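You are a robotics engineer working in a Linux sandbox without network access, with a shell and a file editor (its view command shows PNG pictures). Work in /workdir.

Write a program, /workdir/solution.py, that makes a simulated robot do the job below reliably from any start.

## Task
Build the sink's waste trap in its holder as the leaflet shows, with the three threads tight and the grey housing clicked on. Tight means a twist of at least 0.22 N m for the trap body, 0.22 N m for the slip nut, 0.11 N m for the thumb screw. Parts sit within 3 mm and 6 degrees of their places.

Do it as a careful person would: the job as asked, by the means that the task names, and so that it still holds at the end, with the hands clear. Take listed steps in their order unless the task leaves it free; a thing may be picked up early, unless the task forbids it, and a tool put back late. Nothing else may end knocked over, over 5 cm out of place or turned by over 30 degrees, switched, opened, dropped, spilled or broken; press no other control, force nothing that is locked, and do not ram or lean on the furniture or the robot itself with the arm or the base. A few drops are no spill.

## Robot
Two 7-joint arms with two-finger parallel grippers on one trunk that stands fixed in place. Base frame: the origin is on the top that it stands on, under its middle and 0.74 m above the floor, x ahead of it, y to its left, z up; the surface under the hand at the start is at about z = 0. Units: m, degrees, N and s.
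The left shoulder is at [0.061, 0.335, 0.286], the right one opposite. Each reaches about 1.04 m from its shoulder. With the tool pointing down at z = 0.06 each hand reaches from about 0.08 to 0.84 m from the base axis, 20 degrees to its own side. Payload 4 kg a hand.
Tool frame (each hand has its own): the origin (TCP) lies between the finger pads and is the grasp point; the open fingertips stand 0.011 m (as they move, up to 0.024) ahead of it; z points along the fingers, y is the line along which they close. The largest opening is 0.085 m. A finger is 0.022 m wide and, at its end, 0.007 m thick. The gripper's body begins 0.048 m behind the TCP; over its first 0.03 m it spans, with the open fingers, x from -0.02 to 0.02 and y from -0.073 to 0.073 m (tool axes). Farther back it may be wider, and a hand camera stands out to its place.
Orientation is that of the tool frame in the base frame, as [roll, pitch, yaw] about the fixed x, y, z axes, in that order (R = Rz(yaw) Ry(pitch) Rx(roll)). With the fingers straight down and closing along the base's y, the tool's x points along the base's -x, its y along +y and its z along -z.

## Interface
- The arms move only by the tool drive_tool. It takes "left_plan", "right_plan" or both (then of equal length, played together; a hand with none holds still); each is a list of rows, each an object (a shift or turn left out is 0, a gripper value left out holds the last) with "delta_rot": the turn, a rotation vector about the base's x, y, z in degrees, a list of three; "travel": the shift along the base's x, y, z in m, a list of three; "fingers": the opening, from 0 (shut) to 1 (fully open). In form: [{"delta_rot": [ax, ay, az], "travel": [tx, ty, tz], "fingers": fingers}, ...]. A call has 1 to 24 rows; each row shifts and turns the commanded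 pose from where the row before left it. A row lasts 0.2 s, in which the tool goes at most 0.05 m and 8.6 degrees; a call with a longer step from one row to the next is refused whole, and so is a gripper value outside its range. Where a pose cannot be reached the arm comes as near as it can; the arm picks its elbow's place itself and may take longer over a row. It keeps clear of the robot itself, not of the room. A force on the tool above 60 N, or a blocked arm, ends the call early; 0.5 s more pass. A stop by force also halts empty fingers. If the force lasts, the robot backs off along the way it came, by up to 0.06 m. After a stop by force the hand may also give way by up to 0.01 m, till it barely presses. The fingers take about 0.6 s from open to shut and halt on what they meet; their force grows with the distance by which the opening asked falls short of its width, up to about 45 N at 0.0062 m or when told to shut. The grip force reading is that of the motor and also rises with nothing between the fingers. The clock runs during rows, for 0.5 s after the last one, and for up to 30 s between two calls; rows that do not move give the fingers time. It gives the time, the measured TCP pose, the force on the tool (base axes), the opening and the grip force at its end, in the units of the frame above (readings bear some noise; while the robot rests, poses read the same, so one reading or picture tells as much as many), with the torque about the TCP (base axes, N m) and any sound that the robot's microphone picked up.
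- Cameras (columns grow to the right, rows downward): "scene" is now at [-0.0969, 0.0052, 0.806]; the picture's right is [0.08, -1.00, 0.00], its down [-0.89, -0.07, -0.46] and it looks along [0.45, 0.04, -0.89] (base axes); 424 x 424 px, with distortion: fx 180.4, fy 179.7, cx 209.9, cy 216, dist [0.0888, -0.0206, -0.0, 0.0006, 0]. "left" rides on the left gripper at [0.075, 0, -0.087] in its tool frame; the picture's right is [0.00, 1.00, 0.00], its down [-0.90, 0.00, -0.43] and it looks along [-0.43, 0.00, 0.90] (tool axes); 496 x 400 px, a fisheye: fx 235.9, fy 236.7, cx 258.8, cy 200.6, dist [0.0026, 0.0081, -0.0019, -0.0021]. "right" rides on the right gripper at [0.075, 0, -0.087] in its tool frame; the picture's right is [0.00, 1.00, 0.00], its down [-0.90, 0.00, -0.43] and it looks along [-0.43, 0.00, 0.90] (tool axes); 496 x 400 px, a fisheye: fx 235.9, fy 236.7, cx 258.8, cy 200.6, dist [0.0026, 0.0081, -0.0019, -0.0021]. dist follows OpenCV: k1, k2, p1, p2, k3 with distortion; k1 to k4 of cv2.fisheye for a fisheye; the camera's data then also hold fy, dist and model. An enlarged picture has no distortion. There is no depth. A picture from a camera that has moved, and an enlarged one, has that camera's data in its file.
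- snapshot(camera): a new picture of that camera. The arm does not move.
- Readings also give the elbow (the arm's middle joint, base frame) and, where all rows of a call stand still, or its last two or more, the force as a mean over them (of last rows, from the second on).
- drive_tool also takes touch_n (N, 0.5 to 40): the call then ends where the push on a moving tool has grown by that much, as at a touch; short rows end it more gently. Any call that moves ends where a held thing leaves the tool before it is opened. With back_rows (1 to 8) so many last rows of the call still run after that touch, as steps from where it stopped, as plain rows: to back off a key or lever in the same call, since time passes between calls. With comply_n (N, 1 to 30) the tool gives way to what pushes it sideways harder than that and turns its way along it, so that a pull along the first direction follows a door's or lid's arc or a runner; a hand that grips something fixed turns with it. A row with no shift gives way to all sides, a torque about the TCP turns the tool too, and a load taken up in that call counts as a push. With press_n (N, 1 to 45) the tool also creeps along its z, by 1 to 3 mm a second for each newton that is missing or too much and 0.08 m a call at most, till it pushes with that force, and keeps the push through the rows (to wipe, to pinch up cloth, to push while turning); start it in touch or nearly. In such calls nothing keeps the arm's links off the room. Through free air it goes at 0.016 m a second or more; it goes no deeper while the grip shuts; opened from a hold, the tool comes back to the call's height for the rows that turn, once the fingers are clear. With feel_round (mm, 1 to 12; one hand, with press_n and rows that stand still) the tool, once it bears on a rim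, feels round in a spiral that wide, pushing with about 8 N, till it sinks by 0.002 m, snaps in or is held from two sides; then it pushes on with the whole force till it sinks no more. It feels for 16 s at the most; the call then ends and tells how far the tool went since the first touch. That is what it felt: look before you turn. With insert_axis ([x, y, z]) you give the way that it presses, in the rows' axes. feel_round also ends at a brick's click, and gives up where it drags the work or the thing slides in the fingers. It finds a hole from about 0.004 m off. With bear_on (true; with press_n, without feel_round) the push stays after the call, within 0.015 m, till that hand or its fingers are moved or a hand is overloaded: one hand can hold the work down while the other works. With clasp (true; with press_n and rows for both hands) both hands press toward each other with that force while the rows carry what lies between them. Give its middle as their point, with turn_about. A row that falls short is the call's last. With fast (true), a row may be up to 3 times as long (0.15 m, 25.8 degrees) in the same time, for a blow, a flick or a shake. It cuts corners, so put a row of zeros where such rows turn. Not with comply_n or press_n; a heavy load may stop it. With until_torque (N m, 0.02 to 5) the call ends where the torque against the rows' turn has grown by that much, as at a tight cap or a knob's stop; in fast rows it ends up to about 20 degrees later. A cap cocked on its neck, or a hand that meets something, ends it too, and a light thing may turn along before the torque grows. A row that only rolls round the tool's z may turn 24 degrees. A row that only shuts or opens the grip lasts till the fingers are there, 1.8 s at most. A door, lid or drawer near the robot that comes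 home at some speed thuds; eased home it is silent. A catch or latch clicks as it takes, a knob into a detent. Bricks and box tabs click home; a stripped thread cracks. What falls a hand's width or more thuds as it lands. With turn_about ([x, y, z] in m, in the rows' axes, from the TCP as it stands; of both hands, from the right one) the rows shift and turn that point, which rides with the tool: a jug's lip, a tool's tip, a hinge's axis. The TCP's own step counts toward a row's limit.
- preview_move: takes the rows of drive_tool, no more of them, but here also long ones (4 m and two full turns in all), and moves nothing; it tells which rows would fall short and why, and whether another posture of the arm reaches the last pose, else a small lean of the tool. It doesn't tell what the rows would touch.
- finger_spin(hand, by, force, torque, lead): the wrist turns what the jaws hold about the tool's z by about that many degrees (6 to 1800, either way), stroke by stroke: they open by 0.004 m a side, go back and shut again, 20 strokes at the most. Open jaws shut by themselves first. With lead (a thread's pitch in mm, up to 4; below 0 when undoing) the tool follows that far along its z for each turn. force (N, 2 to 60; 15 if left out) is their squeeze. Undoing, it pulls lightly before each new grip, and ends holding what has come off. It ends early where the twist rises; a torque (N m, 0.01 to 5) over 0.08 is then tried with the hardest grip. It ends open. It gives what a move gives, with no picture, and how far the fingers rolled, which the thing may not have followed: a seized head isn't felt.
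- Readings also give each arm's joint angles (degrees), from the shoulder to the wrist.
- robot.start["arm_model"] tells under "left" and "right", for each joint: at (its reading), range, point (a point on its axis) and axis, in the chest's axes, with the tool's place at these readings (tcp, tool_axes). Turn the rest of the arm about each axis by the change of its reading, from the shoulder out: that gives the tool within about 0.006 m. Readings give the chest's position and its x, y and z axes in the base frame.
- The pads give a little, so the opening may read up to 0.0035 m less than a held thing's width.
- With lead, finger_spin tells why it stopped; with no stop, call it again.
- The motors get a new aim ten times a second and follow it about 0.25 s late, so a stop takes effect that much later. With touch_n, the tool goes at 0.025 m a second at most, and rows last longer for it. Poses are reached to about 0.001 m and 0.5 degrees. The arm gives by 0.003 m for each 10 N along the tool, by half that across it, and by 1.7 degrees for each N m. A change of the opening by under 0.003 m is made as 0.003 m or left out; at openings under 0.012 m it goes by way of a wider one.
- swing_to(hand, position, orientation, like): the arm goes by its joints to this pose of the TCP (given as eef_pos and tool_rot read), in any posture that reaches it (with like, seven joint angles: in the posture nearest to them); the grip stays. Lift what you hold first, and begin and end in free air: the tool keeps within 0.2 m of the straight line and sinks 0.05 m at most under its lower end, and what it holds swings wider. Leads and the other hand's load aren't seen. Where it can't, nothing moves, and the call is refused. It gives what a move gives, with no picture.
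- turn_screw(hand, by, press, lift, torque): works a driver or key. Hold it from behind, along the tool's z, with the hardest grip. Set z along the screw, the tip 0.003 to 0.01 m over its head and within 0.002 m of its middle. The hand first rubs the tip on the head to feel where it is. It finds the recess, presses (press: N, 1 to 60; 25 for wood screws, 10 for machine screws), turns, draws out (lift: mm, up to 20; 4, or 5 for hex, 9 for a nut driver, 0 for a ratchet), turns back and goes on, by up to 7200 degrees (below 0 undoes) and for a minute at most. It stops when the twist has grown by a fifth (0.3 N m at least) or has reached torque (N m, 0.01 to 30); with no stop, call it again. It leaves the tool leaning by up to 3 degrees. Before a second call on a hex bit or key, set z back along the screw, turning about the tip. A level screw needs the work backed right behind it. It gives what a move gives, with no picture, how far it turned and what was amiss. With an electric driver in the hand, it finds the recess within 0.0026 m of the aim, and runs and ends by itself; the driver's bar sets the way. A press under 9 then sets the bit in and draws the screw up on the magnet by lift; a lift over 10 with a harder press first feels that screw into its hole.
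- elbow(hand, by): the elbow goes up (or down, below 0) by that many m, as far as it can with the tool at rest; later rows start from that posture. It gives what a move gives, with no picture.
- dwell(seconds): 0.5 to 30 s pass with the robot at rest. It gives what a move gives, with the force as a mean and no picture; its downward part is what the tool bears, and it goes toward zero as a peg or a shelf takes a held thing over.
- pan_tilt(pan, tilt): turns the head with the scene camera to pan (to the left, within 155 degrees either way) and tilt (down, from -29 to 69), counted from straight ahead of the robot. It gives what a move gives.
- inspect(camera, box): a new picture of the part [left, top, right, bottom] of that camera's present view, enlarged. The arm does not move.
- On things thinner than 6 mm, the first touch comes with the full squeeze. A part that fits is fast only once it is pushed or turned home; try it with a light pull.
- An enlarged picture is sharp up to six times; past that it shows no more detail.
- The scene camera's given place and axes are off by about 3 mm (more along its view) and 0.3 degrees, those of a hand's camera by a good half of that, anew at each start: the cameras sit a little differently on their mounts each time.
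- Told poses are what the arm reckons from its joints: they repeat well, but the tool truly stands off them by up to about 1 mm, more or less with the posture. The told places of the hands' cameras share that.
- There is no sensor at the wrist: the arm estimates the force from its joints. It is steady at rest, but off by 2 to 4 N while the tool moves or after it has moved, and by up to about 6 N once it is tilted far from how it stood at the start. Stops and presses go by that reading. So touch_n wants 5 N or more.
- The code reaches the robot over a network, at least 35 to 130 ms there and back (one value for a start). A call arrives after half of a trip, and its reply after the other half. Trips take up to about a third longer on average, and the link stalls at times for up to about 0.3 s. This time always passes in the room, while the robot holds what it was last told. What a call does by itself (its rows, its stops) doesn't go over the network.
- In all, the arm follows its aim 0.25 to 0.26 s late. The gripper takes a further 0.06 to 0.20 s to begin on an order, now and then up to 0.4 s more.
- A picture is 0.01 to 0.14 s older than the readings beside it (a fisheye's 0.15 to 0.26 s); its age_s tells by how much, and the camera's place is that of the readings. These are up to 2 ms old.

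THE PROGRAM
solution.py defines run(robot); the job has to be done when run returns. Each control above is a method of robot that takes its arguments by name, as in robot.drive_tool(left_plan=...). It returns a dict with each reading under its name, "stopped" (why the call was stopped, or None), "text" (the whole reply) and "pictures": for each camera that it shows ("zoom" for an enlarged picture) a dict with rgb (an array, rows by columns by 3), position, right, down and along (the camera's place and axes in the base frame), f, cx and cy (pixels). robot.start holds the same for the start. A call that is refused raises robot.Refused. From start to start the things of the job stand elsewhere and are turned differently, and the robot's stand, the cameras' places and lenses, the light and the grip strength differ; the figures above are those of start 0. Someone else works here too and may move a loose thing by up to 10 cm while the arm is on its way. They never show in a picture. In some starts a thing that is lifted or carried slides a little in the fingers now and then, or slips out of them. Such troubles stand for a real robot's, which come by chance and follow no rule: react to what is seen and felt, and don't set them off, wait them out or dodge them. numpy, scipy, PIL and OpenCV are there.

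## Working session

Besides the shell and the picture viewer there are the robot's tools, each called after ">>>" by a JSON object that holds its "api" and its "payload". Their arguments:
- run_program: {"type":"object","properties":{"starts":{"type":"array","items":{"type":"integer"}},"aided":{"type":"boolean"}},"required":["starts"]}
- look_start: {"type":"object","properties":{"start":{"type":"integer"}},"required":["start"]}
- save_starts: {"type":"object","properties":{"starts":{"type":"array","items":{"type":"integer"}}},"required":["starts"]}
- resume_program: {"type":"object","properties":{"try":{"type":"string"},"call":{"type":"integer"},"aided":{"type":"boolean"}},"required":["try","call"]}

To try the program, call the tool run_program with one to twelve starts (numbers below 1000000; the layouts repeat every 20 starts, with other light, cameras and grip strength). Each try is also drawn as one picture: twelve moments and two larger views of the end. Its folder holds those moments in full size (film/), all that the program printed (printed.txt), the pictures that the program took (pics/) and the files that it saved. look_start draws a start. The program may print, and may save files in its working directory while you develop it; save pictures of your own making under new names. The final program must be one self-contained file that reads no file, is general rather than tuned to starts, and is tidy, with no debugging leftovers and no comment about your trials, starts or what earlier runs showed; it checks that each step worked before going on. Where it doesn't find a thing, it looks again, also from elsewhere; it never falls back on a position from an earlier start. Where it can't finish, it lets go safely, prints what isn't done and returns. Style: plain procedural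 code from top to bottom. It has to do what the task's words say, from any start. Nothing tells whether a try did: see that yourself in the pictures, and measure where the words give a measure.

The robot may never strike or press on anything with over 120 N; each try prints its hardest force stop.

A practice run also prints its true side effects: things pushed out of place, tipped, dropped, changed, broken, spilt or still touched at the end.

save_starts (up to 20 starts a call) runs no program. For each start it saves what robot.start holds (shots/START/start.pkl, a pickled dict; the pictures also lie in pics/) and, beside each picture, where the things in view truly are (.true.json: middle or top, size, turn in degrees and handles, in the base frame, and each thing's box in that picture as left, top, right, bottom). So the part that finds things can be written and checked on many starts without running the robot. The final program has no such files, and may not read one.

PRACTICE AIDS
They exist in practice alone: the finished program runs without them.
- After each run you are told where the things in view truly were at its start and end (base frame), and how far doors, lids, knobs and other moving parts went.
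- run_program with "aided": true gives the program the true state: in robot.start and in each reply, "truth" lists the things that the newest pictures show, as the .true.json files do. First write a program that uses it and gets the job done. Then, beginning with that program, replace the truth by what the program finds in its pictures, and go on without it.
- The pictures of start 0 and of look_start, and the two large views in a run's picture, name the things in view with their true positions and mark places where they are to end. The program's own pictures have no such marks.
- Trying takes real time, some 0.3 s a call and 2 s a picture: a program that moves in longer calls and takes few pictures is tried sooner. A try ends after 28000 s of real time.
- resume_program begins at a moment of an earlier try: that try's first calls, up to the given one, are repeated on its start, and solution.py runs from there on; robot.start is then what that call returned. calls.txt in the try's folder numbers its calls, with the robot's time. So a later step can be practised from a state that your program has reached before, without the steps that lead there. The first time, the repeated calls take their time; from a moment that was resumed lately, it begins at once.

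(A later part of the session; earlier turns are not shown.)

```bash
cd /workdir/dev; cat p3.py p4.py
```

```text
# ---------------------------------------------------------------- the parts

def polygon_edges(corners):
    corners = np.array(corners, float) * MM
    return list(zip(corners, np.roll(corners, -1, 0)))


OUTLET = frame([0, 0, 0.0375], turn(Y, 90))
SOLIDS = {
    'holder': [solid([(22, 12), (30, 12), (30, 23), (22, 23)], faint=(0, 1, 3)),
               solid([(22, 10), (60, 10), (60, 11), (22, 11)], faint=(0, 1, 2, 3))],
    'block': [solid([(3.5, 20.5), (25, 20.5), (25, 21.5), (3.5, 22)], faint=(0, 1, 2))],
    'cup': [solid([(0, 0), (18, 0), (18, 11.5), (23.5, 11.5), (27, 17), (28.3, 24), (28.4, 45.1), (24.5, 45.3),
                   (24.8, 60.5), (23.7, 62), (22.1, 62), (21.4, 61.1), (21.4, 16.7), (0, 16.7)],
                  faint=(1, 2, 3, 4, 5, 12))],
    'seal': [solid([(25.8, 0), (27.7, 0), (28.55, 1.1), (28.5, 2.8), (27.7, 3.9), (25.8, 3.9), (24.9, 2.8),
                    (25, 0.8)], faint=(0, 1, 4, 5))],
    'tube': [solid([(12.9, 0), (15.9, 0), (15.95, 59.2), (15.2, 60), (13.7, 60), (12.9, 59.2)])],
    'body': [solid([(25.4, 0), (28.2, 0.6), (28.4, 55), (20, 62), (20.2, 81.9), (16.4, 82), (16.4, 58), (25, 52)],
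                   faint=(6, 7)),
             solid([(12.5, 27), (15.5, 27), (15.5, 61), (12.5, 61)], faint=(0, 1), pose=OUTLET)],
    'pipe': [solid([(12.9, 0), (16.05, 0.8), (16.05, 78), (16.05, 95), (15.2, 96), (13.7, 96), (12.9, 95.2)])],
    'washer': [solid([(16.45, 0.7), (20.05, 1), (19.95, 5.2), (19.2, 6.1), (17.2, 6.1), (16.3, 5.2)],
                     faint=(3, 4))],
    'nut': [solid([(20.6, 0.3), (25.1, 1.2), (24.9, 21.7), (23.15, 24.2), (17.2, 24.2), (16.35, 23.2),
                   (16.4, 20.3), (20.4, 20.3)], faint=(7,))],
    'housing': [solid([(16.6, 0), (19.75, 0.3), (19.8, 20.4), (28.9, 34.5), (28.9, 42.4), (23, 42.5), (22.9, 45),
                       (22.1, 46), (20.6, 46), (19.8, 45.1), (19.8, 34), (12.7, 21)], faint=(2, 10, 11)),
                solid([(3.3, 22), (6.95, 22), (6.95, 35.5), (6.2, 36.5), (4.1, 36.5), (3.3, 35.5)],
                      faint=(0, 1))],
    'gasket': [solid([(23.45, 0.6), (29.05, 0.9), (28.95, 3.7), (28.2, 4.6), (24.15, 4.6), (23.3, 3.7)],
                     faint=(3, 4))],
    'strainer': [solid([(3.5, 0), (17.5, 0), (19.5, 9), (29.35, 9), (29.4, 11.3), (28.65, 12.1), (19.2, 12.1),
                        (15, 3), (3.5, 3)], faint=(0, 2))],
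    'screw': [solid([(0, 0), (2, 0), (3, 1.3), (2.9, 16), (6.5, 16.5), (6.4, 26), (10, 27.8), (10.1, 40.1),
                     (9.15, 41), (0, 41)])],
}
STRAIGHT_EDGES = {
    'holder': polygon_edges([about_z(30 + 60 * k) @ [21.4, 0, 23] for k in range(6)]),
    'block': polygon_edges([(-18, -18, 22), (18, -18, 22), (18, 18, 22), (-18, 18, 22)]),
}
FOOTPRINTS = {
    'holder': MM * np.array([(0, 0, 30, 23), (0, 0, 43, 12), (0, 56, 15, 8), (0, -56, 15, 8)]
                            + [(x, y, 17, 12) for x in (-29, 29) for y in (-29, 29)]),
    'block': MM * np.array([(x, y, 11, 22) for x in (-9, 9) for y in (-9, 9)]),
}

ORDER = ('cup', 'seal', 'tube', 'body', 'pipe', 'washer', 'nut', 'housing', 'gasket', 'strainer', 'screw')
RINGS = ('seal', 'washer', 'gasket')

RAIL = 0.009
SLANTS = {'housing': (75,), 'screw': (90, 75), 'strainer': ()}
YAWS = {'holder': range(-20, 40, 10), 'block': range(-30, 60, 15), 'body': range(0, 360, 20)}

# Tones against the table's (brightness, redness, yellowness), and how far they may stray.
SHADES = {'white': ((0.35, -0.14, -0.22), (0.3, 0.07, 0.1)), 'grey': ((-0.3, -0.18, -0.3), (0.3, 0.08, 0.12)),
          'steel': ((0.2, -0.16, -0.28), (0.5, 0.08, 0.12)), 'black': ((-1.0, -0.06, -0.18), (0.35, 0.1, 0.15)),
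          'red': ((-0.45, 0.65, -0.12), (0.35, 0.22, 0.15)), 'blue': ((-0.35, -0.5, -0.76), (0.35, 0.16, 0.22)),
          'brown': ((-0.25, 0.12, 0.03), (0.3, 0.05, 0.08))}
COLOURS = {'holder': 'grey', 'block': 'brown', 'cup': 'white', 'seal': 'black', 'tube': 'grey', 'body': 'white',
           'pipe': 'white', 'washer': 'red', 'nut': 'white', 'housing': 'grey', 'gasket': 'blue',
           'strainer': 'steel', 'screw': 'steel'}
LEAST_SHARE = {'seal': 0.07, 'washer': 0.07, 'gasket': 0.07, 'body': 0.35, 'screw': 0.12, 'pipe': 0.08, 'cup': 0.1}
USUAL_MATCH = {'holder': 0.48, 'block': 0.38, 'cup': 0.5, 'seal': 0.6, 'tube': 0.4, 'body': 0.55, 'pipe': 0.46,
               'washer': 0.5, 'nut': 0.6, 'housing': 0.42, 'gasket': 0.6, 'strainer': 0.6, 'screw': 0.3}

# Where the fingers take a part, in mm: its diameter there, the height of the fingertips in a grip
# from above, the height of a leaning grip, and the shoulder that such a grip must clear.
GRIPS = {'cup': (56.5, 20, 34, 0), 'tube': (32, 43.5, 53, 42.5), 'body': (40.3, 63.5, 72, 62.5),
         'pipe': (32, 58, 70, 0), 'nut': (50, 4, 13, 0), 'housing': (57.8, 24, 39, 0),
         'strainer': (58.8, 2.5, 10.5, 0), 'screw': (20.2, 26, 35, 0)}


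def radius_of(name):
    return SOLIDS[name][0]['corners'][:, 0].max()


def height_of(name):
    return SOLIDS[name][0]['corners'][:, 1].max()


def middle_of(name, pose):
    return apply(pose, height_of(name) / 2 * Z)


def upright(name, pose):
    return pose[2, 2] > 0.95 or (name in RINGS and pose[2, 2] < -0.95)


def outer_sides(body):
    """The rising sides of a solid's profile, as (radius, bottom, top)."""
    ends = zip(body['corners'], np.roll(body['corners'], -1, 0))
    return [(max(r0, r1), z0, z1) for (r0, z0), (r1, z1) in ends if z1 - z0 > 0.9 * MM]


def solid_balls(body, pose):
    balls = []
    for radius, bottom, top in outer_sides(body):
        size = min(radius, 5 * MM)
        inset = min(size, (top - bottom) / 2)
        for z in np.linspace(bottom + inset, top - inset, int((top - bottom) / 0.013) + 1):
            rim = ring_points(radius - size, z, int(radius / (2.2 * MM)) + 1)[0]
            balls.append(np.c_[apply(pose @ body['pose'], rim), np.full(len(rim), size)])
    return np.vstack(balls)


def part_balls(name, pose):
    """A part as balls (x, y, z, radius) under its skin."""
    return np.vstack([solid_balls(body, pose) for body in SOLIDS[name]])


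def part_posts(name, pose):
    """A part as upright cylinders (x, y, radius, bottom, top)."""
    if name in FOOTPRINTS:
        return np.array([(*apply(pose, [x, y, 0])[:2], radius, 0, top) for x, y, radius, top in FOOTPRINTS[name]])
    posts = []
    for body in SOLIDS[name]:
        place = pose @ body['pose']
        if abs(place[2, 2]) > 0.98:
            for radius, bottom, top in outer_sides(body):
                ends = apply(place, [bottom * Z, top * Z])
                posts.append((*ends.mean(0)[:2], radius, *np.sort(ends[:, 2])))
        else:
            posts += [(x, y, radius, z - radius, z + radius) for x, y, z, radius in solid_balls(body, pose)]
    return np.array(posts)


# ---------------------------------------------------------------- planning

PARKED = np.array([-75.0, 10, 0, 95, 0, 75, 0])
ROOMY = 0.025
APPROACH = 0.075
SCREW_IN_BLOCK = 0.006


def obstacles(*without):
    parts = [part_posts(name, pose) for name, pose in job['poses'].items() if name not in without]
    return np.vstack([fixed_posts(), job['clutter'], job['rail'], *parts])


def parked_balls(hand):
    return np.vstack([arm_balls(hand, PARKED), placed(forward(hand, PARKED)[2], gripper_balls(0.085)[:3])])


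def posture(hand, poses, balls, posts, near=None):
    """The room along these neighbouring tool poses and the joints at the first, in the best posture."""
    best = -1.0, None
    idle = body_balls(other(hand)) if job['steadying'] == other(hand) else parked_balls(other(hand))
    for swivel in (0, 25, -25, 50, -50):
        chain = [solve_arm(hand, poses[0], swivel, near)]
        for pose in poses[1:]:
            chain.append(None if chain[-1] is None else solve_arm(hand, pose, swivel, chain[-1]))
        if chain[-1] is None or np.abs(np.diff(chain, axis=0)).max(initial=0) > 50:
            continue
        room = min(ROOMY, *[arm_gap(hand, joints, balls, posts, idle) for joints in chain])
        spare = min((JOINT_LIMITS - np.abs(chain)).min(), 15)
        score = room * (1 - abs(swivel) / 150) * (0.5 + spare / 30) if room > 0 else room
        if score > best[0]:
            best = score, chain[0]
        if score > ROOMY * 0.8:
            break
    return best


def way_room(hand, start, end, balls, posts, idle):
    """The least room on a swing from one posture to another; near its ends less is needed."""
    count = int(np.abs(end - start).max() / 4) + 3
    room = ROOMY
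    for share in np.linspace(0, 1, count):
        joints = start + share * (end - start)
        ends = placed(forward(hand, joints)[2], balls)
        gap = min(arm_gap(hand, joints, balls, posts, idle), (ends[:, 2] - ends[:, 3]).min())
        room = min(room, gap + max(0, 0.02 - 0.002 * np.abs(end - start).max() * min(share, 1 - share)))
        if room < 0:
            break
    return room


def raised(hand, joints, heights):
    """Postures above this one, with the tool as it is or else pointing down."""
    tool = forward(hand, joints)[2]
    level = aligning(tool[:3, 2], -Z) @ tool[:3, :3]
    out = unit((tool[:3, 3] - shoulder(hand)) * [1, 1, 0])
    for height in heights:
        place = tool[:3, 3] + max(height - tool[2, 3], 0.03) * Z
        for pose in (frame(place, tool[:3, :3]), frame(place, level), frame(place + 0.08 * out, level)):
            higher = solve_arm(hand, pose, near=joints)
            if higher is not None and np.abs(higher - joints).max() < 70:
                yield higher
                break


def detours(goal):
    """No posture on the way at first, then one with the hand held high, then others like it."""
    high = np.array([0.0, 5, 0, 75, 0, 85, goal[6]])
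    yield []
    yield [high]
    for _ in range(16):
        yield [np.clip(high + job['chance'].uniform(-1, 1, 7) * [70, 15, 0, 25, 60, 25, 90], -160, 160)]


def whim():
    """A small random bonus for a choice, which grows with each setback so that another one gets its turn."""
    return job['setbacks'] * 2 * MM * job['chance'].random()


def find_way(hand, goal, balls, posts):
    """Postures that lead to the goal with room to spare, over as low a way as will do."""
    start, idle = joints_of(hand), body_balls(other(hand))[::2]
    heights = (0.14, 0.22, 0.32, 0.42)
    firsts, lasts = [start, *raised(hand, start, heights)], [goal, *raised(hand, goal, heights)]
    rooms, best = {}, (-1.0, None)
    for count, middle in enumerate(detours(goal)):
        if count > 1 and best[0] > 0.008:
            break
        for i, k in sorted(np.ndindex(len(firsts), len(lasts)), key=lambda pair: (max(pair), sum(pair))):
            way = [start, *[firsts[i]] * (i > 0), *middle, *[lasts[k]] * (k > 0), goal]
            room = ROOMY
            for a, b in zip(way, way[1:]):
                key = a.tobytes(), b.tobytes()
                if key not in rooms:
                    rooms[key] = way_room(hand, a, b, balls, posts, idle)
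                room = min(room, rooms[key])
                if room <= best[0]:
                    break
            if room >= 0.02:
                return way[1:]
            best = max(best, (room, way[1:]), key=lambda option: option[0])
    if best[0] < 0.003:
        raise Setback('there is no clear way for the arm')
    return best[1]


def swing_along(hand, goal, pose=None):
    """Swings in pieces that are short enough for the tool to follow the way that was checked."""
    start = joints_of(hand)
    places = np.array([forward(hand, joints)[2][:3, 3] for joints in np.linspace(start, goal, 9)])
    bulge = np.linalg.norm(places - np.linspace(places[0], places[-1], 9), axis=1).max()
    if bulge < 0.12 and places[:, 2].min() > places[[0, -1], 2].min() - 0.025 and swing(hand, goal, pose):
        return
    if np.abs(goal - start).max() > 12:
        swing_along(hand, (start + goal) / 2)
        swing_along(hand, goal, pose)
    elif move(hand, forward(hand, goal)[2] if pose is None else pose):
        raise Setback('the arm was stopped on its way')


def tool_balls(hand):
    """The gripper and what it holds, in the tool's frame."""
    grip = job['load'].get(hand)
    return np.vstack([gripper_balls(width_of(hand))] + ([part_balls(grip['name'], grip['held'])] if grip else []))


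def travel(hand, joints, pose=None):
    if joints is not PARKED and not job['steadying']:
        park(other(hand))
    way = find_way(hand, joints, tool_balls(hand), obstacles())
    for stop in way[:-1]:
        swing_along(hand, stop)
    swing_along(hand, joints, pose)
    if joints is not PARKED:
        drive(hand, [{}] * 3)


def park(hand):
    if norm(tool_of(hand)[:3, 3] - forward(hand, PARKED)[2][:3, 3]) > 0.02:
        travel(hand, PARKED)


def attitude_of(pose):
    """Whether a part stands (0), lies (90) or is upside down (180)."""
    return 90 * round(angle_between(pose[:3, 2], Z) / 90)


def opening_for(width):
    return width + (11 * MM if width < 0.01 else 18 * MM)


def pinch(point, width, axes, beyond=8 * MM):
    """The tool's pose with its fingertips that far beyond a point, but clear of the table."""
    tool = frame(point + (beyond - tip_reach(width)) * axes[:, 2], axes)
    lowest = apply(tool, tip_reach(width) * Z)[2] - 11 * MM * abs(axes[2, 0])
    return shifted(tool, max(0, 2 * MM - lowest) * Z)


def wall_point(name, pose, axes):
    """The underside of a ring's wall on the side of the tool's y."""
    out = unit(axes[:, 1] - (axes[:, 1] @ pose[:3, 2]) * pose[:3, 2])
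    return pose[:3, 3] + SOLIDS[name][0]['corners'][:, 0].mean() * out


def high_side(name, pose):
    """The greatest height of a part's lower rim."""
    return pose[2, 3] + radius_of(name) * norm(pose[:2, 2])


def grips_on(name, pose, pitch):
    """The grips on a part with the tool leaning by pitch, as (tool pose, width)."""
    if name in RINGS:
        wall = np.ptp(SOLIDS[name][0]['corners'][:, 0])
        for axes in (downward(yaw, pitch) for yaw in range(0, 360, 15)):
            tips = wall_point(name, pose, axes) + (8 * MM * abs(axes[2, 0]) - 0.7 * MM) * Z
            if wall_point(name, pose, axes)[2] > high_side(name, pose) - 1.5 * MM:
                yield frame(tips - tip_reach(wall) * axes[:, 2], axes), wall
        return
    width, deep, height, ledge = np.array(GRIPS[name]) * MM
    axis, lying = pose[:3, 2], attitude_of(pose) == 90
    for yaw in heading(axis) + np.array([0, 180]) if lying else range(0, 360, 15):
        axes = downward(yaw, pitch)
        along = axis @ axes
        if along[2] < -0.99:
            yield pinch(apply(pose, deep * Z), width, axes, 0), width
        elif along[2] < 0.25 or not lying:
            clear = ledge + 11 * MM * abs(along[0]) + 8 * MM * max(0, -along[2])
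            yield pinch(apply(pose, max(height, clear) * Z), width, axes), width
        if lying and abs(pitch) <= 25 and name == 'body':
            yield pinch(apply(pose @ OUTLET, 0.049 * Z), 0.031, downward(yaw + 90, pitch)), 0.031
            if along[2] > -0.05:
                yield pinch(apply(pose, 0.006 * Z), 0.057, axes), 0.057
        elif lying and abs(pitch) <= 25 and height_of(name) < 0.065:
            yield pinch(middle_of(name, pose), height_of(name), downward(yaw + 90, pitch)), height_of(name)


def backed(tool, by=APPROACH):
    """The pose from which the hand comes in: back along the fingers, and mostly up."""
    return shifted(tool, by * unit(Z - tool[:3, 2]))


def grip_options(name, pose, pitches, posts, hands=HANDS, wanted=lambda held: True):
    """The grips that can be reached, the best first; pitches are listed from the most welcome on."""
    if name in RINGS:
        posts = posts[posts[:, 4] > high_side(name, pose) + 2 * MM]
    options = []
    for rank, pitch in enumerate(pitches):
        for tool, width in [*grips_on(name, pose, pitch), *(grips_on(name, pose, -pitch) if pitch else ())]:
            balls, held = gripper_balls(opening_for(width)), inverse(tool) @ pose
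            way_in = [backed(tool), backed(tool, APPROACH / 2), tool]
            lifted = np.vstack([part_balls(name, way @ held) for way in way_in[:2]])
            if not wanted(held) or min(gap_to_posts(placed(tool, balls), posts), gap_to_posts(lifted, fixed_posts())) < 0:
                continue
            for hand in hands:
                room, joints = posture(hand, way_in, balls, posts, joints_of(hand))
                stretch = norm((pose[:3, 3] - shoulder(hand))[:2])
                if room > 1.5 * MM:
                    merit = min(room, 0.018) + 0.1 * room - 0.005 * rank - 0.01 * abs(stretch - 0.35) + whim()
                    options.append({'name': name, 'hand': hand, 'held': held, 'width': width, 'joints': joints,
                                    'room': room, 'merit': merit - 1e-5 * abs(joints[6] - 90)})
        if any(option['room'] > 0.015 for option in options):
            break
    return sorted(options, key=lambda option: -option['merit'])


def lean_of(held):
    """The angle between a held part's axis and the way back along the tool."""
    return angle_between(held[:3, 2], -Z)


def direct_grips(name, pose, posts, hands=HANDS):
    """The grips with which a part can go into the trap."""
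    return [] if attitude_of(pose) else grip_options(name, pose, (0, 15), posts, hands)


def righting_grips(name, pose, posts):
    """The grips with which a part can be stood upright."""
    pitches = (45, 35, 25, 55) if attitude_of(pose) else (0, 15, 30, 45, 60)
    return grip_options(name, pose, pitches, posts, wanted=lambda held: lean_of(held) < 70)


def shifting_grips(name, pose, posts):
    """The grips with which a part can only be laid down elsewhere."""
    pitches = {0: (), 90: (0, 12, 25), 180: (45, 55)}[attitude_of(pose)]
    return grip_options(name, pose, pitches, posts)


def site_posts():
    """The room that the finished trap needs, with the circle that its outlet sweeps."""
    x, y, _ = job['poses']['holder'][:3, 3]
    return np.array([(x, y, 0.03, 0, 0.225), (x, y, 0.066, 0.082, 0.122)])


def free_spots(near, posts):
    """Places in front of the robot where a part could be put down, the best first."""
    spots = np.array([(x, y, 0.0) for x in np.arange(0.17, 0.5, 0.02) for y in np.arange(-0.35, 0.56, 0.02)])
    posts = posts[posts[:, 0] < 0.62]
    room = (np.hypot(spots[:, :1] - posts[:, 0], spots[:, 1:2] - posts[:, 1]) - posts[:, 2]).min(1)
    merit = np.minimum(room, 0.09) - 0.05 * np.linalg.norm(spots - near, axis=1) + [3 * whim() for _ in spots]
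    chosen = []
    for k in np.argsort(-merit):
        if room[k] > 0.04 and all(norm(spots[k] - spot) > 0.07 for spot in chosen):
            chosen.append(spots[k])
    return chosen[:8]


def put_down_option(grip, targets, posts, rise=0.04, enough=0.8 * ROOMY):
    """The roomiest of these poses for a part that is held this way, as (room, pose, joints above it)."""
    hand, opened = grip['hand'], gripper_balls(opening_for(grip['width']))
    balls = np.vstack([opened, part_balls(grip['name'], grip['held'])])
    best = -1.0, None, None
    for target in targets:
        tool = target @ inverse(grip['held'])
        if tool[2, 2] > -0.3 or gap_to_posts(placed(tool, balls), posts) <= best[0]:
            continue
        room, joints = posture(hand, [shifted(tool, rise * Z), tool], balls, posts, joints_of(hand))
        room = min(room, posture(hand, [tool, backed(tool)], opened, posts)[0])
        if room > best[0]:
            best = room, target, joints
        if room > enough:
            break
    return best


def on_table(name, axes, spot):
    """The pose in which a part that is turned this way touches the table at a spot."""
    pose = frame(spot - height_of(name) / 2 * axes[:, 2], axes)
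    rims = [apply(pose @ body['pose'], ring_points(r, z, 24)[0]) for body in SOLIDS[name] for r, z in body['corners']]
    return shifted(pose, -np.vstack(rims)[:, 2].min() * Z)


def plan_put_down(grip, near):
    """Where a held part can be put: upright if the grip allows, the screw in its block, or else lying."""
    name, lean, back = grip['name'], lean_of(grip['held']), unit(-grip['held'][2, :3] * [1, 1, 0])
    attitude = 0 if lean < 74 else 90 if lean < 115 else 75
    turned = [about_z(yaw) @ turn(np.cross(back, Z), attitude) for yaw in range(0, 360, 30)]
    if name == 'screw' and attitude == 0:
        hole = job['poses']['block'][:3, 3] + SCREW_IN_BLOCK * Z
        return put_down_option(grip, [frame(hole, a) for a in turned], obstacles(name, 'block'), 0.05)
    posts = np.vstack([obstacles(name), site_posts()])
    targets = (on_table(name, axes, spot) for spot in free_spots(near, posts) for axes in turned)
    if attitude == 90:
        targets = (t for t in targets if any(g['room'] > 0.015 for g in righting_grips(name, t, posts)))
    return put_down_option(grip, targets, posts)


def plan_regrip(name, posts):
    """The grip by which a part is best brought nearer to standing free; None if there is none."""
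    pose, best = job['poses'][name], (2 * MM, None)
    for grips in (righting_grips, shifting_grips):
        for grip in grips(name, pose, posts)[:6]:
            if grip['room'] > best[0] + 3 * MM * bool(best[1]):
                room = min(grip['room'], plan_put_down(grip, pose[:3, 3])[0])
                best = max(best, (room, dict(grip, room=room)), key=lambda option: option[0])
        if best[0] > 6 * MM:
            break
    return best[1]


def ease_of(name, posts):
    """The room that the best way of taking a part has among these obstacles."""
    grips = direct_grips(name, job['poses'][name], posts)[:1] or [plan_regrip(name, posts)]
    return grips[0]['room'] if grips[0] else 0.0


def shut_in(name):
    """Whether the growing trap would hit a loose part or keep the hands from it."""
    pose, earlier = job['poses'][name], ORDER[:ORDER.index(name) + 1]
    if name in RINGS or norm((pose[:3, 3] - job['poses']['holder'][:3, 3])[:2]) > 0.22:
        return False
    if gap_to_posts(part_balls(name, pose), site_posts()) < 6 * MM:
        return True
    later = ease_of(name, np.vstack([obstacles(*earlier), site_posts()]))
    return later < 6 * MM and ease_of(name, obstacles(name)) > later + MM
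```

```bash
cd /workdir/dev; cat p5.py
```

```text
# ---------------------------------------------------------------- finding things

CELL = 1.25 * MM
TALLEST = 0.15
LOOKOUTS = ((0.14, 0.55), (0.2, 0.02), (0.36, 0.28), (0.38, -0.12), (0.2, -0.3), (0.06, 0.17), (0.06, -0.17),
            (0.45, 0.55), (0.45, -0.45), (0.12, -0.58), (0.58, 0.1))


def top_view(views, low, high, cell=CELL):
    """Pictures from one place, redrawn as a camera there would see the table if it looked straight down."""
    eye = views[-1]['pose'][:3, 3]
    xs, ys = np.arange(high[0], low[0], -cell), np.arange(high[1], low[1], -cell)
    table = np.dstack([*np.meshgrid(xs, ys, indexing='ij'), np.zeros((len(xs), len(ys)))])
    total, weight = np.zeros(table.shape, np.float32), np.zeros(table.shape[:2], np.float32)
    for view in views:
        pixels = project(view, table).astype(np.float32)
        inset = np.minimum(pixels, np.array(view['rgb'].shape[1::-1]) - 1 - pixels).min(2)
        share = np.clip(inset, 0, 20) * (view['f'][0] / 500) ** 4
        total += cv2.remap(view['rgb'], pixels, None, cv2.INTER_CUBIC) * share[..., None]
        weight += share
    return {'pose': frame(eye, np.c_[-Y, -X, -Z]), 'f': np.full(2, eye[2] / cell), 'model': None, 'dist': None,
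            'middle': (high - eye[:2])[::-1] / cell, 'rgb': np.clip(total / (weight[..., None] + 1e-9), 0, 255),
            'shown': weight > 0, 'sharp': weight > 5, 'table': table, 'cell': cell}


def tones(rgb):
    """Brightness, redness and yellowness, all as logarithms."""
    r, g, b = np.moveaxis(np.log(rgb + 6), -1, 0)
    return np.stack([(r + g + b) / 3, r - g, g - b], -1)


def against_table(view):
    """The view's tones less those of the bare table, which are fitted as a smooth surface."""
    tone = tones(cv2.GaussianBlur(view['rgb'], (0, 0), 0.8))
    coarse, shown = tone[::8, ::8], view['shown'][::8, ::8]
    x, y, _ = np.moveaxis(view['table'][::8, ::8], -1, 0)
    wood = shown & (coarse[..., 1] > 0.03) & (coarse[..., 2] > 0.12) & (x > 0) & (x < 0.42)
    table = usual = np.median(coarse[wood], 0)
    x, y = x - x[wood].mean(), y - y[wood].mean()
    terms = np.dstack([x ** 0, x, y, x * x, x * y, y * y]).reshape(-1, 6)
    for _ in range(4):
        miss = (coarse - table) / (0.3, 0.05, 0.08)
        weighted = terms.T * (np.exp(-(miss ** 2).sum(2)) * shown).ravel()
        normal = weighted @ terms + np.diag([0, 1, 1, 3, 3, 3]) * 3
        table = usual + (terms @ np.linalg.solve(normal, weighted @ (coarse - usual).reshape(-1, 3))).reshape(coarse.shape)
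    return tone - cv2.resize(table.astype(np.float32), tone.shape[1::-1])


def disc(view, radius):
    return cv2.getStructuringElement(cv2.MORPH_ELLIPSE, (2 * round(radius / view['cell']) + 1,) * 2)


def shadow_of(view, balls):
    """The part of a top view that these balls cover."""
    cover = np.zeros(view['shown'].shape, np.uint8)
    balls = balls[view['pose'][2, 3] - balls[:, 2] > 2.5 * balls[:, 3]]
    for ball, pixel in zip(balls, project(view, balls[:, :3])):
        radius = ball[3] / MM * pixels_per_mm(view, ball[:3]) * 1.15
        cv2.circle(cover, pixel.round().astype(int).tolist(), int(radius) + 1, 1, -1)
    return cover.astype(bool)


def post_balls(posts):
    return np.vstack([np.zeros((0, 4))] + [rod((x, y, bottom), (x, y, top), radius) for x, y, radius, bottom, top in posts])


def read_table(view):
    """Adds to a top view where it shows the robot, and where anything else than the bare table."""
    view['tones'] = against_table(view)
    bright, red, yellow = np.moveaxis(view['tones'], -1, 0)
    hue = np.hypot(red / 0.085, (yellow - 0.15 * np.minimum(bright, 0)) / 0.13)
    view['oddness'] = np.max([hue, bright / -0.7, bright / 0.45], 0) * view['shown']
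    things = view['oddness'] > 1
    view['things'] = things.astype(np.float32)
    robot = [body_balls(hand) for hand in HANDS] + [post_balls(fixed_posts()[fixed_posts()[:, 4] < 0.35])]
    view['robot'] = shadow_of(view, np.vstack(robot))
    view['shore'] = cv2.distanceTransform((things | ~view['shown']).astype(np.uint8), cv2.DIST_L2, 3)
    return view


def likeness(view, shade):
    """For each pixel, how near its colour is to this shade."""
    if shade not in view:
        middle, spread = np.array(SHADES[shade], np.float32)
        near = np.exp(-0.5 * (((view['tones'] - middle) / spread) ** 2).sum(2))
        view[shade] = cv2.dilate(near * view.get('shown', True), np.ones((2, 2)))
    return view[shade]


def skin_points(view, name, pose):
    """Points spread evenly over what the view shows of the part's main solid."""
    corners, eye = SOLIDS[name][0]['corners'], view['pose'][:3, 3]
    points, areas = [], []
    for a, b in zip(corners, np.roll(corners, -1, 0)):
        out = unit(np.array([b[1] - a[1], a[0] - b[0]]))
        for radius, height in line_points(a, b, 0.012)[0] + 0.3 * MM * out:
            ring = ring_points(radius, height, 16)[0]
            normals = (unit(ring * [1, 1, 0]) * out[0] + out[1] * Z) @ pose[:3, :3].T
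            facing = (normals * unit(eye - apply(pose, ring))).sum(1) * (normals[:, 2] > -0.1)
            points.append(ring)
            areas.append(np.maximum(facing, 0) * (1.3 + normals[:, 2]) * radius * min(norm(b - a), 0.012))
    points, areas = np.vstack(points), np.concatenate(areas)
    areas = np.cumsum(areas * unhidden(apply(pose, points), eye, [(name, pose)], ()))
    return points[np.searchsorted(areas, (np.arange(32) + 0.5) / 32 * areas[-1])]


def attitudes(name):
    """The poses in which a part may rest over the origin: as it is laid out, or else any way."""
    handled = name in job['handled']
    if name in RINGS:
        return [frame(RAIL * Z)] + [frame()] * handled
    standing = [frame(axes=about_z(yaw)) for yaw in YAWS.get(name, [0])]
    if name in FOOTPRINTS or not (handled or name in ('body', 'screw')):
        return standing
    lying = [on_table(name, about_y(slant) @ about_z(roll), 0) for roll in ((79, -79) if name == 'body' else (0,))
             for slant in SLANTS.get(name, (90,))[:1 + handled]]
    lying = [frame(axes=about_z(yaw)) @ pose for yaw in range(0, 360, 15) for pose in lying]
    inverted = [pose @ on_table(name, about_y(180), 0) for pose in standing]
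    return lying + handled * (inverted + standing * (name != 'screw'))


def resting_freedoms(name, pose):
    if abs(pose[2, 2]) > 0.9:
        return slides(X, Y) + (tilts(Z) if name in YAWS else [])
    return slides(X, Y) + (tilts(Z, pose[:3, 2]) if name == 'body' else tilts(Z))


def colour_match(view, name, pose, shifts):
    pixels = project(view, apply(pose, skin_points(view, name, pose)) + shifts[:, None])
    colour = sample(likeness(view, COLOURS[name]), pixels).mean(1)
    if name == 'holder':
        pixels = project(view, apply(pose, ring_points(0.039, 0.012, 24)[0]) + shifts[:, None])
        colour *= np.minimum(3 * sample(likeness(view, 'brown'), pixels).mean(1), 1)
    return colour


def edge_match(view, name, pose, shifts, blur):
    points, ways = visible_edges(view, name, pose, spacing=4 * MM)
    if len(points) < 12:
        return np.zeros(len(shifts))
    normals = edge_normals(view, pose, points, ways)[1]
    pixels = project(view, apply(pose, points) + shifts[:, None])
    strength = edge_strength(gradients(view, blur * pixels_per_mm(view, pose[:3, 3])), pixels, normals)
    return (strength / (strength + 5)).mean(1)


def outline(view, name, pose):
    """The convex outline of the part in a view, in pixels."""
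    rims = [apply(body['pose'], ring_points(r, z, 24)[0]) for body in SOLIDS[name] for r, z in body['corners']]
    return cv2.convexHull(project(view, apply(pose, np.vstack(rims))).astype(np.float32))[:, 0]


def apartness(view, name, pose, shifts):
    """How much of the picture just around the part is bare table."""
    corners = outline(view, name, pose)
    ends = np.roll(corners, -1, 0)
    lengths = np.cumsum(np.linalg.norm(ends - corners, axis=1))
    k = np.searchsorted(lengths, (np.arange(24) + 0.5) / 24 * lengths[-1])
    along = unit(ends - corners)[k]
    halo = ends[k] - along * (lengths[k] - (np.arange(24) + 0.5) / 24 * lengths[-1])[:, None]
    halo += np.c_[along[:, 1], -along[:, 0]] * 6 * MM / view['cell']
    middle = middle_of(name, pose)
    moves = project(view, middle + shifts) - project(view, middle)
    return 1 - sample(view['things'], halo + moves[:, None]).mean(1)


def match(view, name, pose, shifts, blur):
    """How well colour, edges and surroundings fit the part at each of these shifts."""
    scores = np.sqrt(colour_match(view, name, pose, shifts)) * (0.3 + 0.7 * apartness(view, name, pose, shifts))
    best = np.argsort(-scores)[:400]
    edges = np.zeros(len(shifts))
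    edges[best] = edge_match(view, name, pose, shifts[best], blur)
    return scores * edges


def judged(view, name, pose):
    """A pose near this one that matches the top view best, as (score, name, pose)."""
    pose = refine(view, name, pose, resting_freedoms(name, pose), slack=3.0)[1]
    return match(view, name, pose, np.zeros((1, 3)), 1.0)[0] / USUAL_MATCH[name], name, pose


def covered(view, margin):
    """The part of a top view that the known things cover."""
    cover = np.zeros(view['shown'].shape, np.uint8)
    for name, pose in job['poses'].items():
        cv2.fillConvexPoly(cover, outline(view, name, pose).round().astype(np.int32), 1)
        if name in FOOTPRINTS:
            cover |= shadow_of(view, post_balls(part_posts(name, pose)))
    return cv2.dilate(cover, disc(view, margin)).astype(bool)


def sightings(view, name):
    """The places where the top view may show the part, as (score, name, pose)."""
    size = 2 * round(radius_of(name) / view['cell']) + 1
    known = covered(view, 3 * MM)
    share = cv2.blur(likeness(view, COLOURS[name]) * ~known, (size, size))
    hidden = cv2.erode(view['robot'].astype(np.uint8), disc(view, 0.025)) | known | ~view['sharp']
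    likely = (share > LEAST_SHARE.get(name, 0.17)) & (view['shore'] * view['cell'] < 0.04) & (hidden == 0)
    step = 2 if name == 'screw' else 3
    spots = view['table'][::step, ::step].reshape(-1, 3)
    pixels = project(view, spots + min(height_of(name) / 2, 0.028) * Z)
    spots = spots[(sample(likely.astype(np.float32), pixels) > 0.5) & in_picture(view, pixels) & (spots[:, 0] < 0.68)]
    for doubted, place in job['doubts']:
        if doubted == name:
            spots = spots[np.linalg.norm((spots - place)[:, :2], axis=1) > 0.015]
    patches = np.unique((spots / 0.2).round(), axis=0, return_inverse=True)[1].ravel()
    rough = []
    for patch in np.unique(patches):
        middle = spots[patches == patch].mean(0)
        for attitude in attitudes(name):
            pose, shifts = shifted(attitude, middle), spots[patches == patch] - middle
            scores = match(view, name, pose, shifts, 1.7)
            rough += [(scores[k], shifted(pose, shifts[k])) for k in np.argsort(-scores)[:40:3]]
    chosen = []
    for _, pose in sorted(rough, key=lambda option: -option[0]):
        if len(chosen) < 6 and all(norm((pose - p)[:3] * [0.02, 0.02, 0.02, 1]) > 0.012 for p in chosen):
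            chosen.append(pose)
    return [judged(view, name, pose) for pose in chosen]


def identify(view):
    """Looks in a top view for everything whose place is not known; the surest finds come first."""
    for least, later in ((0.8, ['tube', 'screw']), (0.56, ['tube', 'screw']), (0.56, [])):
        found = [option for name in missing() if name not in later for option in sightings(view, name)]
        for score, name, pose in sorted(found, key=lambda option: -option[0]):
            if score > least and name in missing() and share_under(view, covered(view, MM), name, pose) < 0.4:
                job['poses'][name] = pose


def share_under(view, mask, name, pose):
    return sample(mask.astype(np.float32), project(view, apply(pose, skin_points(view, name, pose)))).mean()


def missing():
    return [name for name in USUAL_MATCH if name not in job['poses'] and name not in held_names()]


def rail_posts():
    """The thin rest of the rings, which lies along the line through them."""
    places = [job['poses'][name][:3, 3] for name in RINGS if name in job['poses'] and name not in job['handled']]
    if len(places) == 3:
        along = unit(places[2] - places[0])
        line = np.linspace(places[0] - 0.027 * along, places[2] + 0.027 * along, 22)
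        job['rail'] = np.array([(x, y, 0.011, 0, RAIL) for x, y, _ in line])
    return job['rail']


def strange_things(view):
    """Where a top view shows any thing, and where one that is neither known nor a mere shadow."""
    things = cv2.morphologyEx(view['things'], cv2.MORPH_OPEN, disc(view, 2.5 * MM))
    things = cv2.morphologyEx(things, cv2.MORPH_CLOSE, disc(view, 6 * MM)).astype(np.uint8)
    _, holes, sizes, _ = cv2.connectedComponentsWithStats(1 - things)
    things |= (sizes[:, cv2.CC_STAT_AREA] * view['cell'] ** 2 < 0.004)[holes]
    known = covered(view, 6 * MM) | view['robot'] | shadow_of(view, post_balls(rail_posts()))
    patches = ndimage.label(cv2.morphologyEx(things * ~known, cv2.MORPH_OPEN, disc(view, 5 * MM)))[0]
    plain = cv2.erode((view['oddness'] > 1.45).astype(np.uint8), disc(view, 2.5 * MM))
    return things, np.isin(patches, np.setdiff1d(patches[plain > 0], 0)).astype(np.uint8)


def clutter_in(view):
    """Whatever else is on the table, as posts that are as tall as the picture allows.

    A large white sheet is a leaflet on its stand, which slopes away from its near edge.
    """
    things, strange = strange_things(view)
    large = cv2.morphologyEx(strange * (likeness(view, 'blue') < 0.1), cv2.MORPH_OPEN, disc(view, 0.05))
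    leaflet = cv2.dilate(large, disc(view, 0.025)) > 0
    x = view['table'][..., 0]
    near_edge = np.maximum.accumulate(np.where(strange, -1, x)[::-1], 0)[::-1]
    tallest = np.where(leaflet, 0.005 + 1.6 * (x - near_edge), TALLEST)
    room = (cv2.dilate(things, disc(view, 4 * MM)) | ~view['shown']).astype(np.float32)
    inland = cv2.distanceTransform(strange, cv2.DIST_L2, 3) * view['cell']
    posts = []
    for step, zone in ((7, inland < 0.04), (28, inland > 0.03)):
        cells = (strange * zone * (x > 0) * (x < 0.75))[::step, ::step] > 0
        feet, heights = view['table'][::step, ::step][cells], np.arange(0.006, 0.28, 0.006)
        filled = sample(room, project(view, feet[:, None] + heights[:, None] * Z)) > 0.5
        tops = np.minimum(0.006 + 0.006 * np.cumprod(filled, axis=1).sum(1), tallest[::step, ::step][cells])
        size = np.full(len(feet), 0.75 * step * view['cell'])
        posts.append(np.c_[feet[:, :2], size, 0 * size, tops])
    return np.vstack(posts)


def held_names():
    return [grip['name'] for grip in job['load'].values()]


def recheck(view):
    """Forgets the loose things that a top view shows to have left their places."""
    for name, pose in list(job['poses'].items()):
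        if name != 'holder' and not in_trap(name):
            del job['poses'][name]
            hidden = share_under(view, covered(view, MM) | view['robot'] | ~view['sharp'], name, pose) > 0.3
            if hidden or judged(view, name, pose)[0] > 0.5:
                job['poses'][name] = pose
            else:
                job['last_seen'][name] = pose[:3, 3]


def survey():
    """Looks the whole table over with the head camera."""
    for hand in HANDS:
        park(hand)
    act('pan_tilt', pan=0, tilt=63)
    wide = snapshot('scene')
    job['head_axes'] = wide['told'][:3, :3]
    tiles = [enlarge('scene', [(x + a, y + b, 0) for a in (-0.21, 0.21) for b in (-0.2, 0.2)], wide)
             for x in (0.1, 0.48) for y in (-0.46, -0.1, 0.26, 0.6)]
    view = job['overview'] = read_table(top_view([wide, *tiles], np.array([-0.15, -0.85]), np.array([0.85, 0.9])))
    recheck(view)
    identify(view)
    job['clutter'] = clutter_in(view)


def visit(hands, tools):
    """Takes an empty hand to the first of these tool poses that has room; gives that hand, or None."""
    for tool in tools:
        for hand in hands:
            room, joints = posture(hand, [tool], tool_balls(hand), obstacles(), joints_of(hand))
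            if room > 0.01 and hand not in job['load']:
                travel(hand, joints, tool)
                return hand
    return None


def look_from_above(spot, heights):
    """Takes a hand's camera over a spot of the table; gives that hand, or None."""
    tools = [frame([*spot[:2], height] - downward(yaw) @ CAMERA_MOUNT, downward(yaw))
             for height in heights for yaw in (0, 45, -45, 90, -90, 135, -135, 180)]
    return visit(sorted(HANDS, key=lambda h: norm((shoulder(h) - spot)[:2])), tools)


def look_down(spot):
    """Looks at a piece of the table with a hand camera, for what the head cannot see."""
    spot = np.array([*spot[:2], 0])
    hand = look_from_above(spot, (0.42,))
    if hand:
        views = [snapshot(hand), enlarge(hand, [spot + (a, b, 0) for a in (-0.2, 0.2) for b in (-0.2, 0.2)])]
        view = read_table(top_view(views, spot[:2] - 0.33, spot[:2] + 0.33))
        view['sharp'] &= np.abs(view['table'] - spot).max(2) < 0.23
        identify(view)
        job['clutter'] = clutter_in(job['overview'])


def search(names):
    """Makes sure that the places of these things are known."""
    def lacking():
        return [name for name in names if name in missing()]

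    if lacking():
        survey()
    for spot in [job['last_seen'][name] for name in lacking() if name in job['last_seen']] + list(LOOKOUTS):
        if lacking():
            look_down(spot)
    if lacking():
        job['doubts'].clear()
        job['handled'].update(lacking())
        raise Setback(f'the {lacking()[0]} is nowhere to be seen')
```

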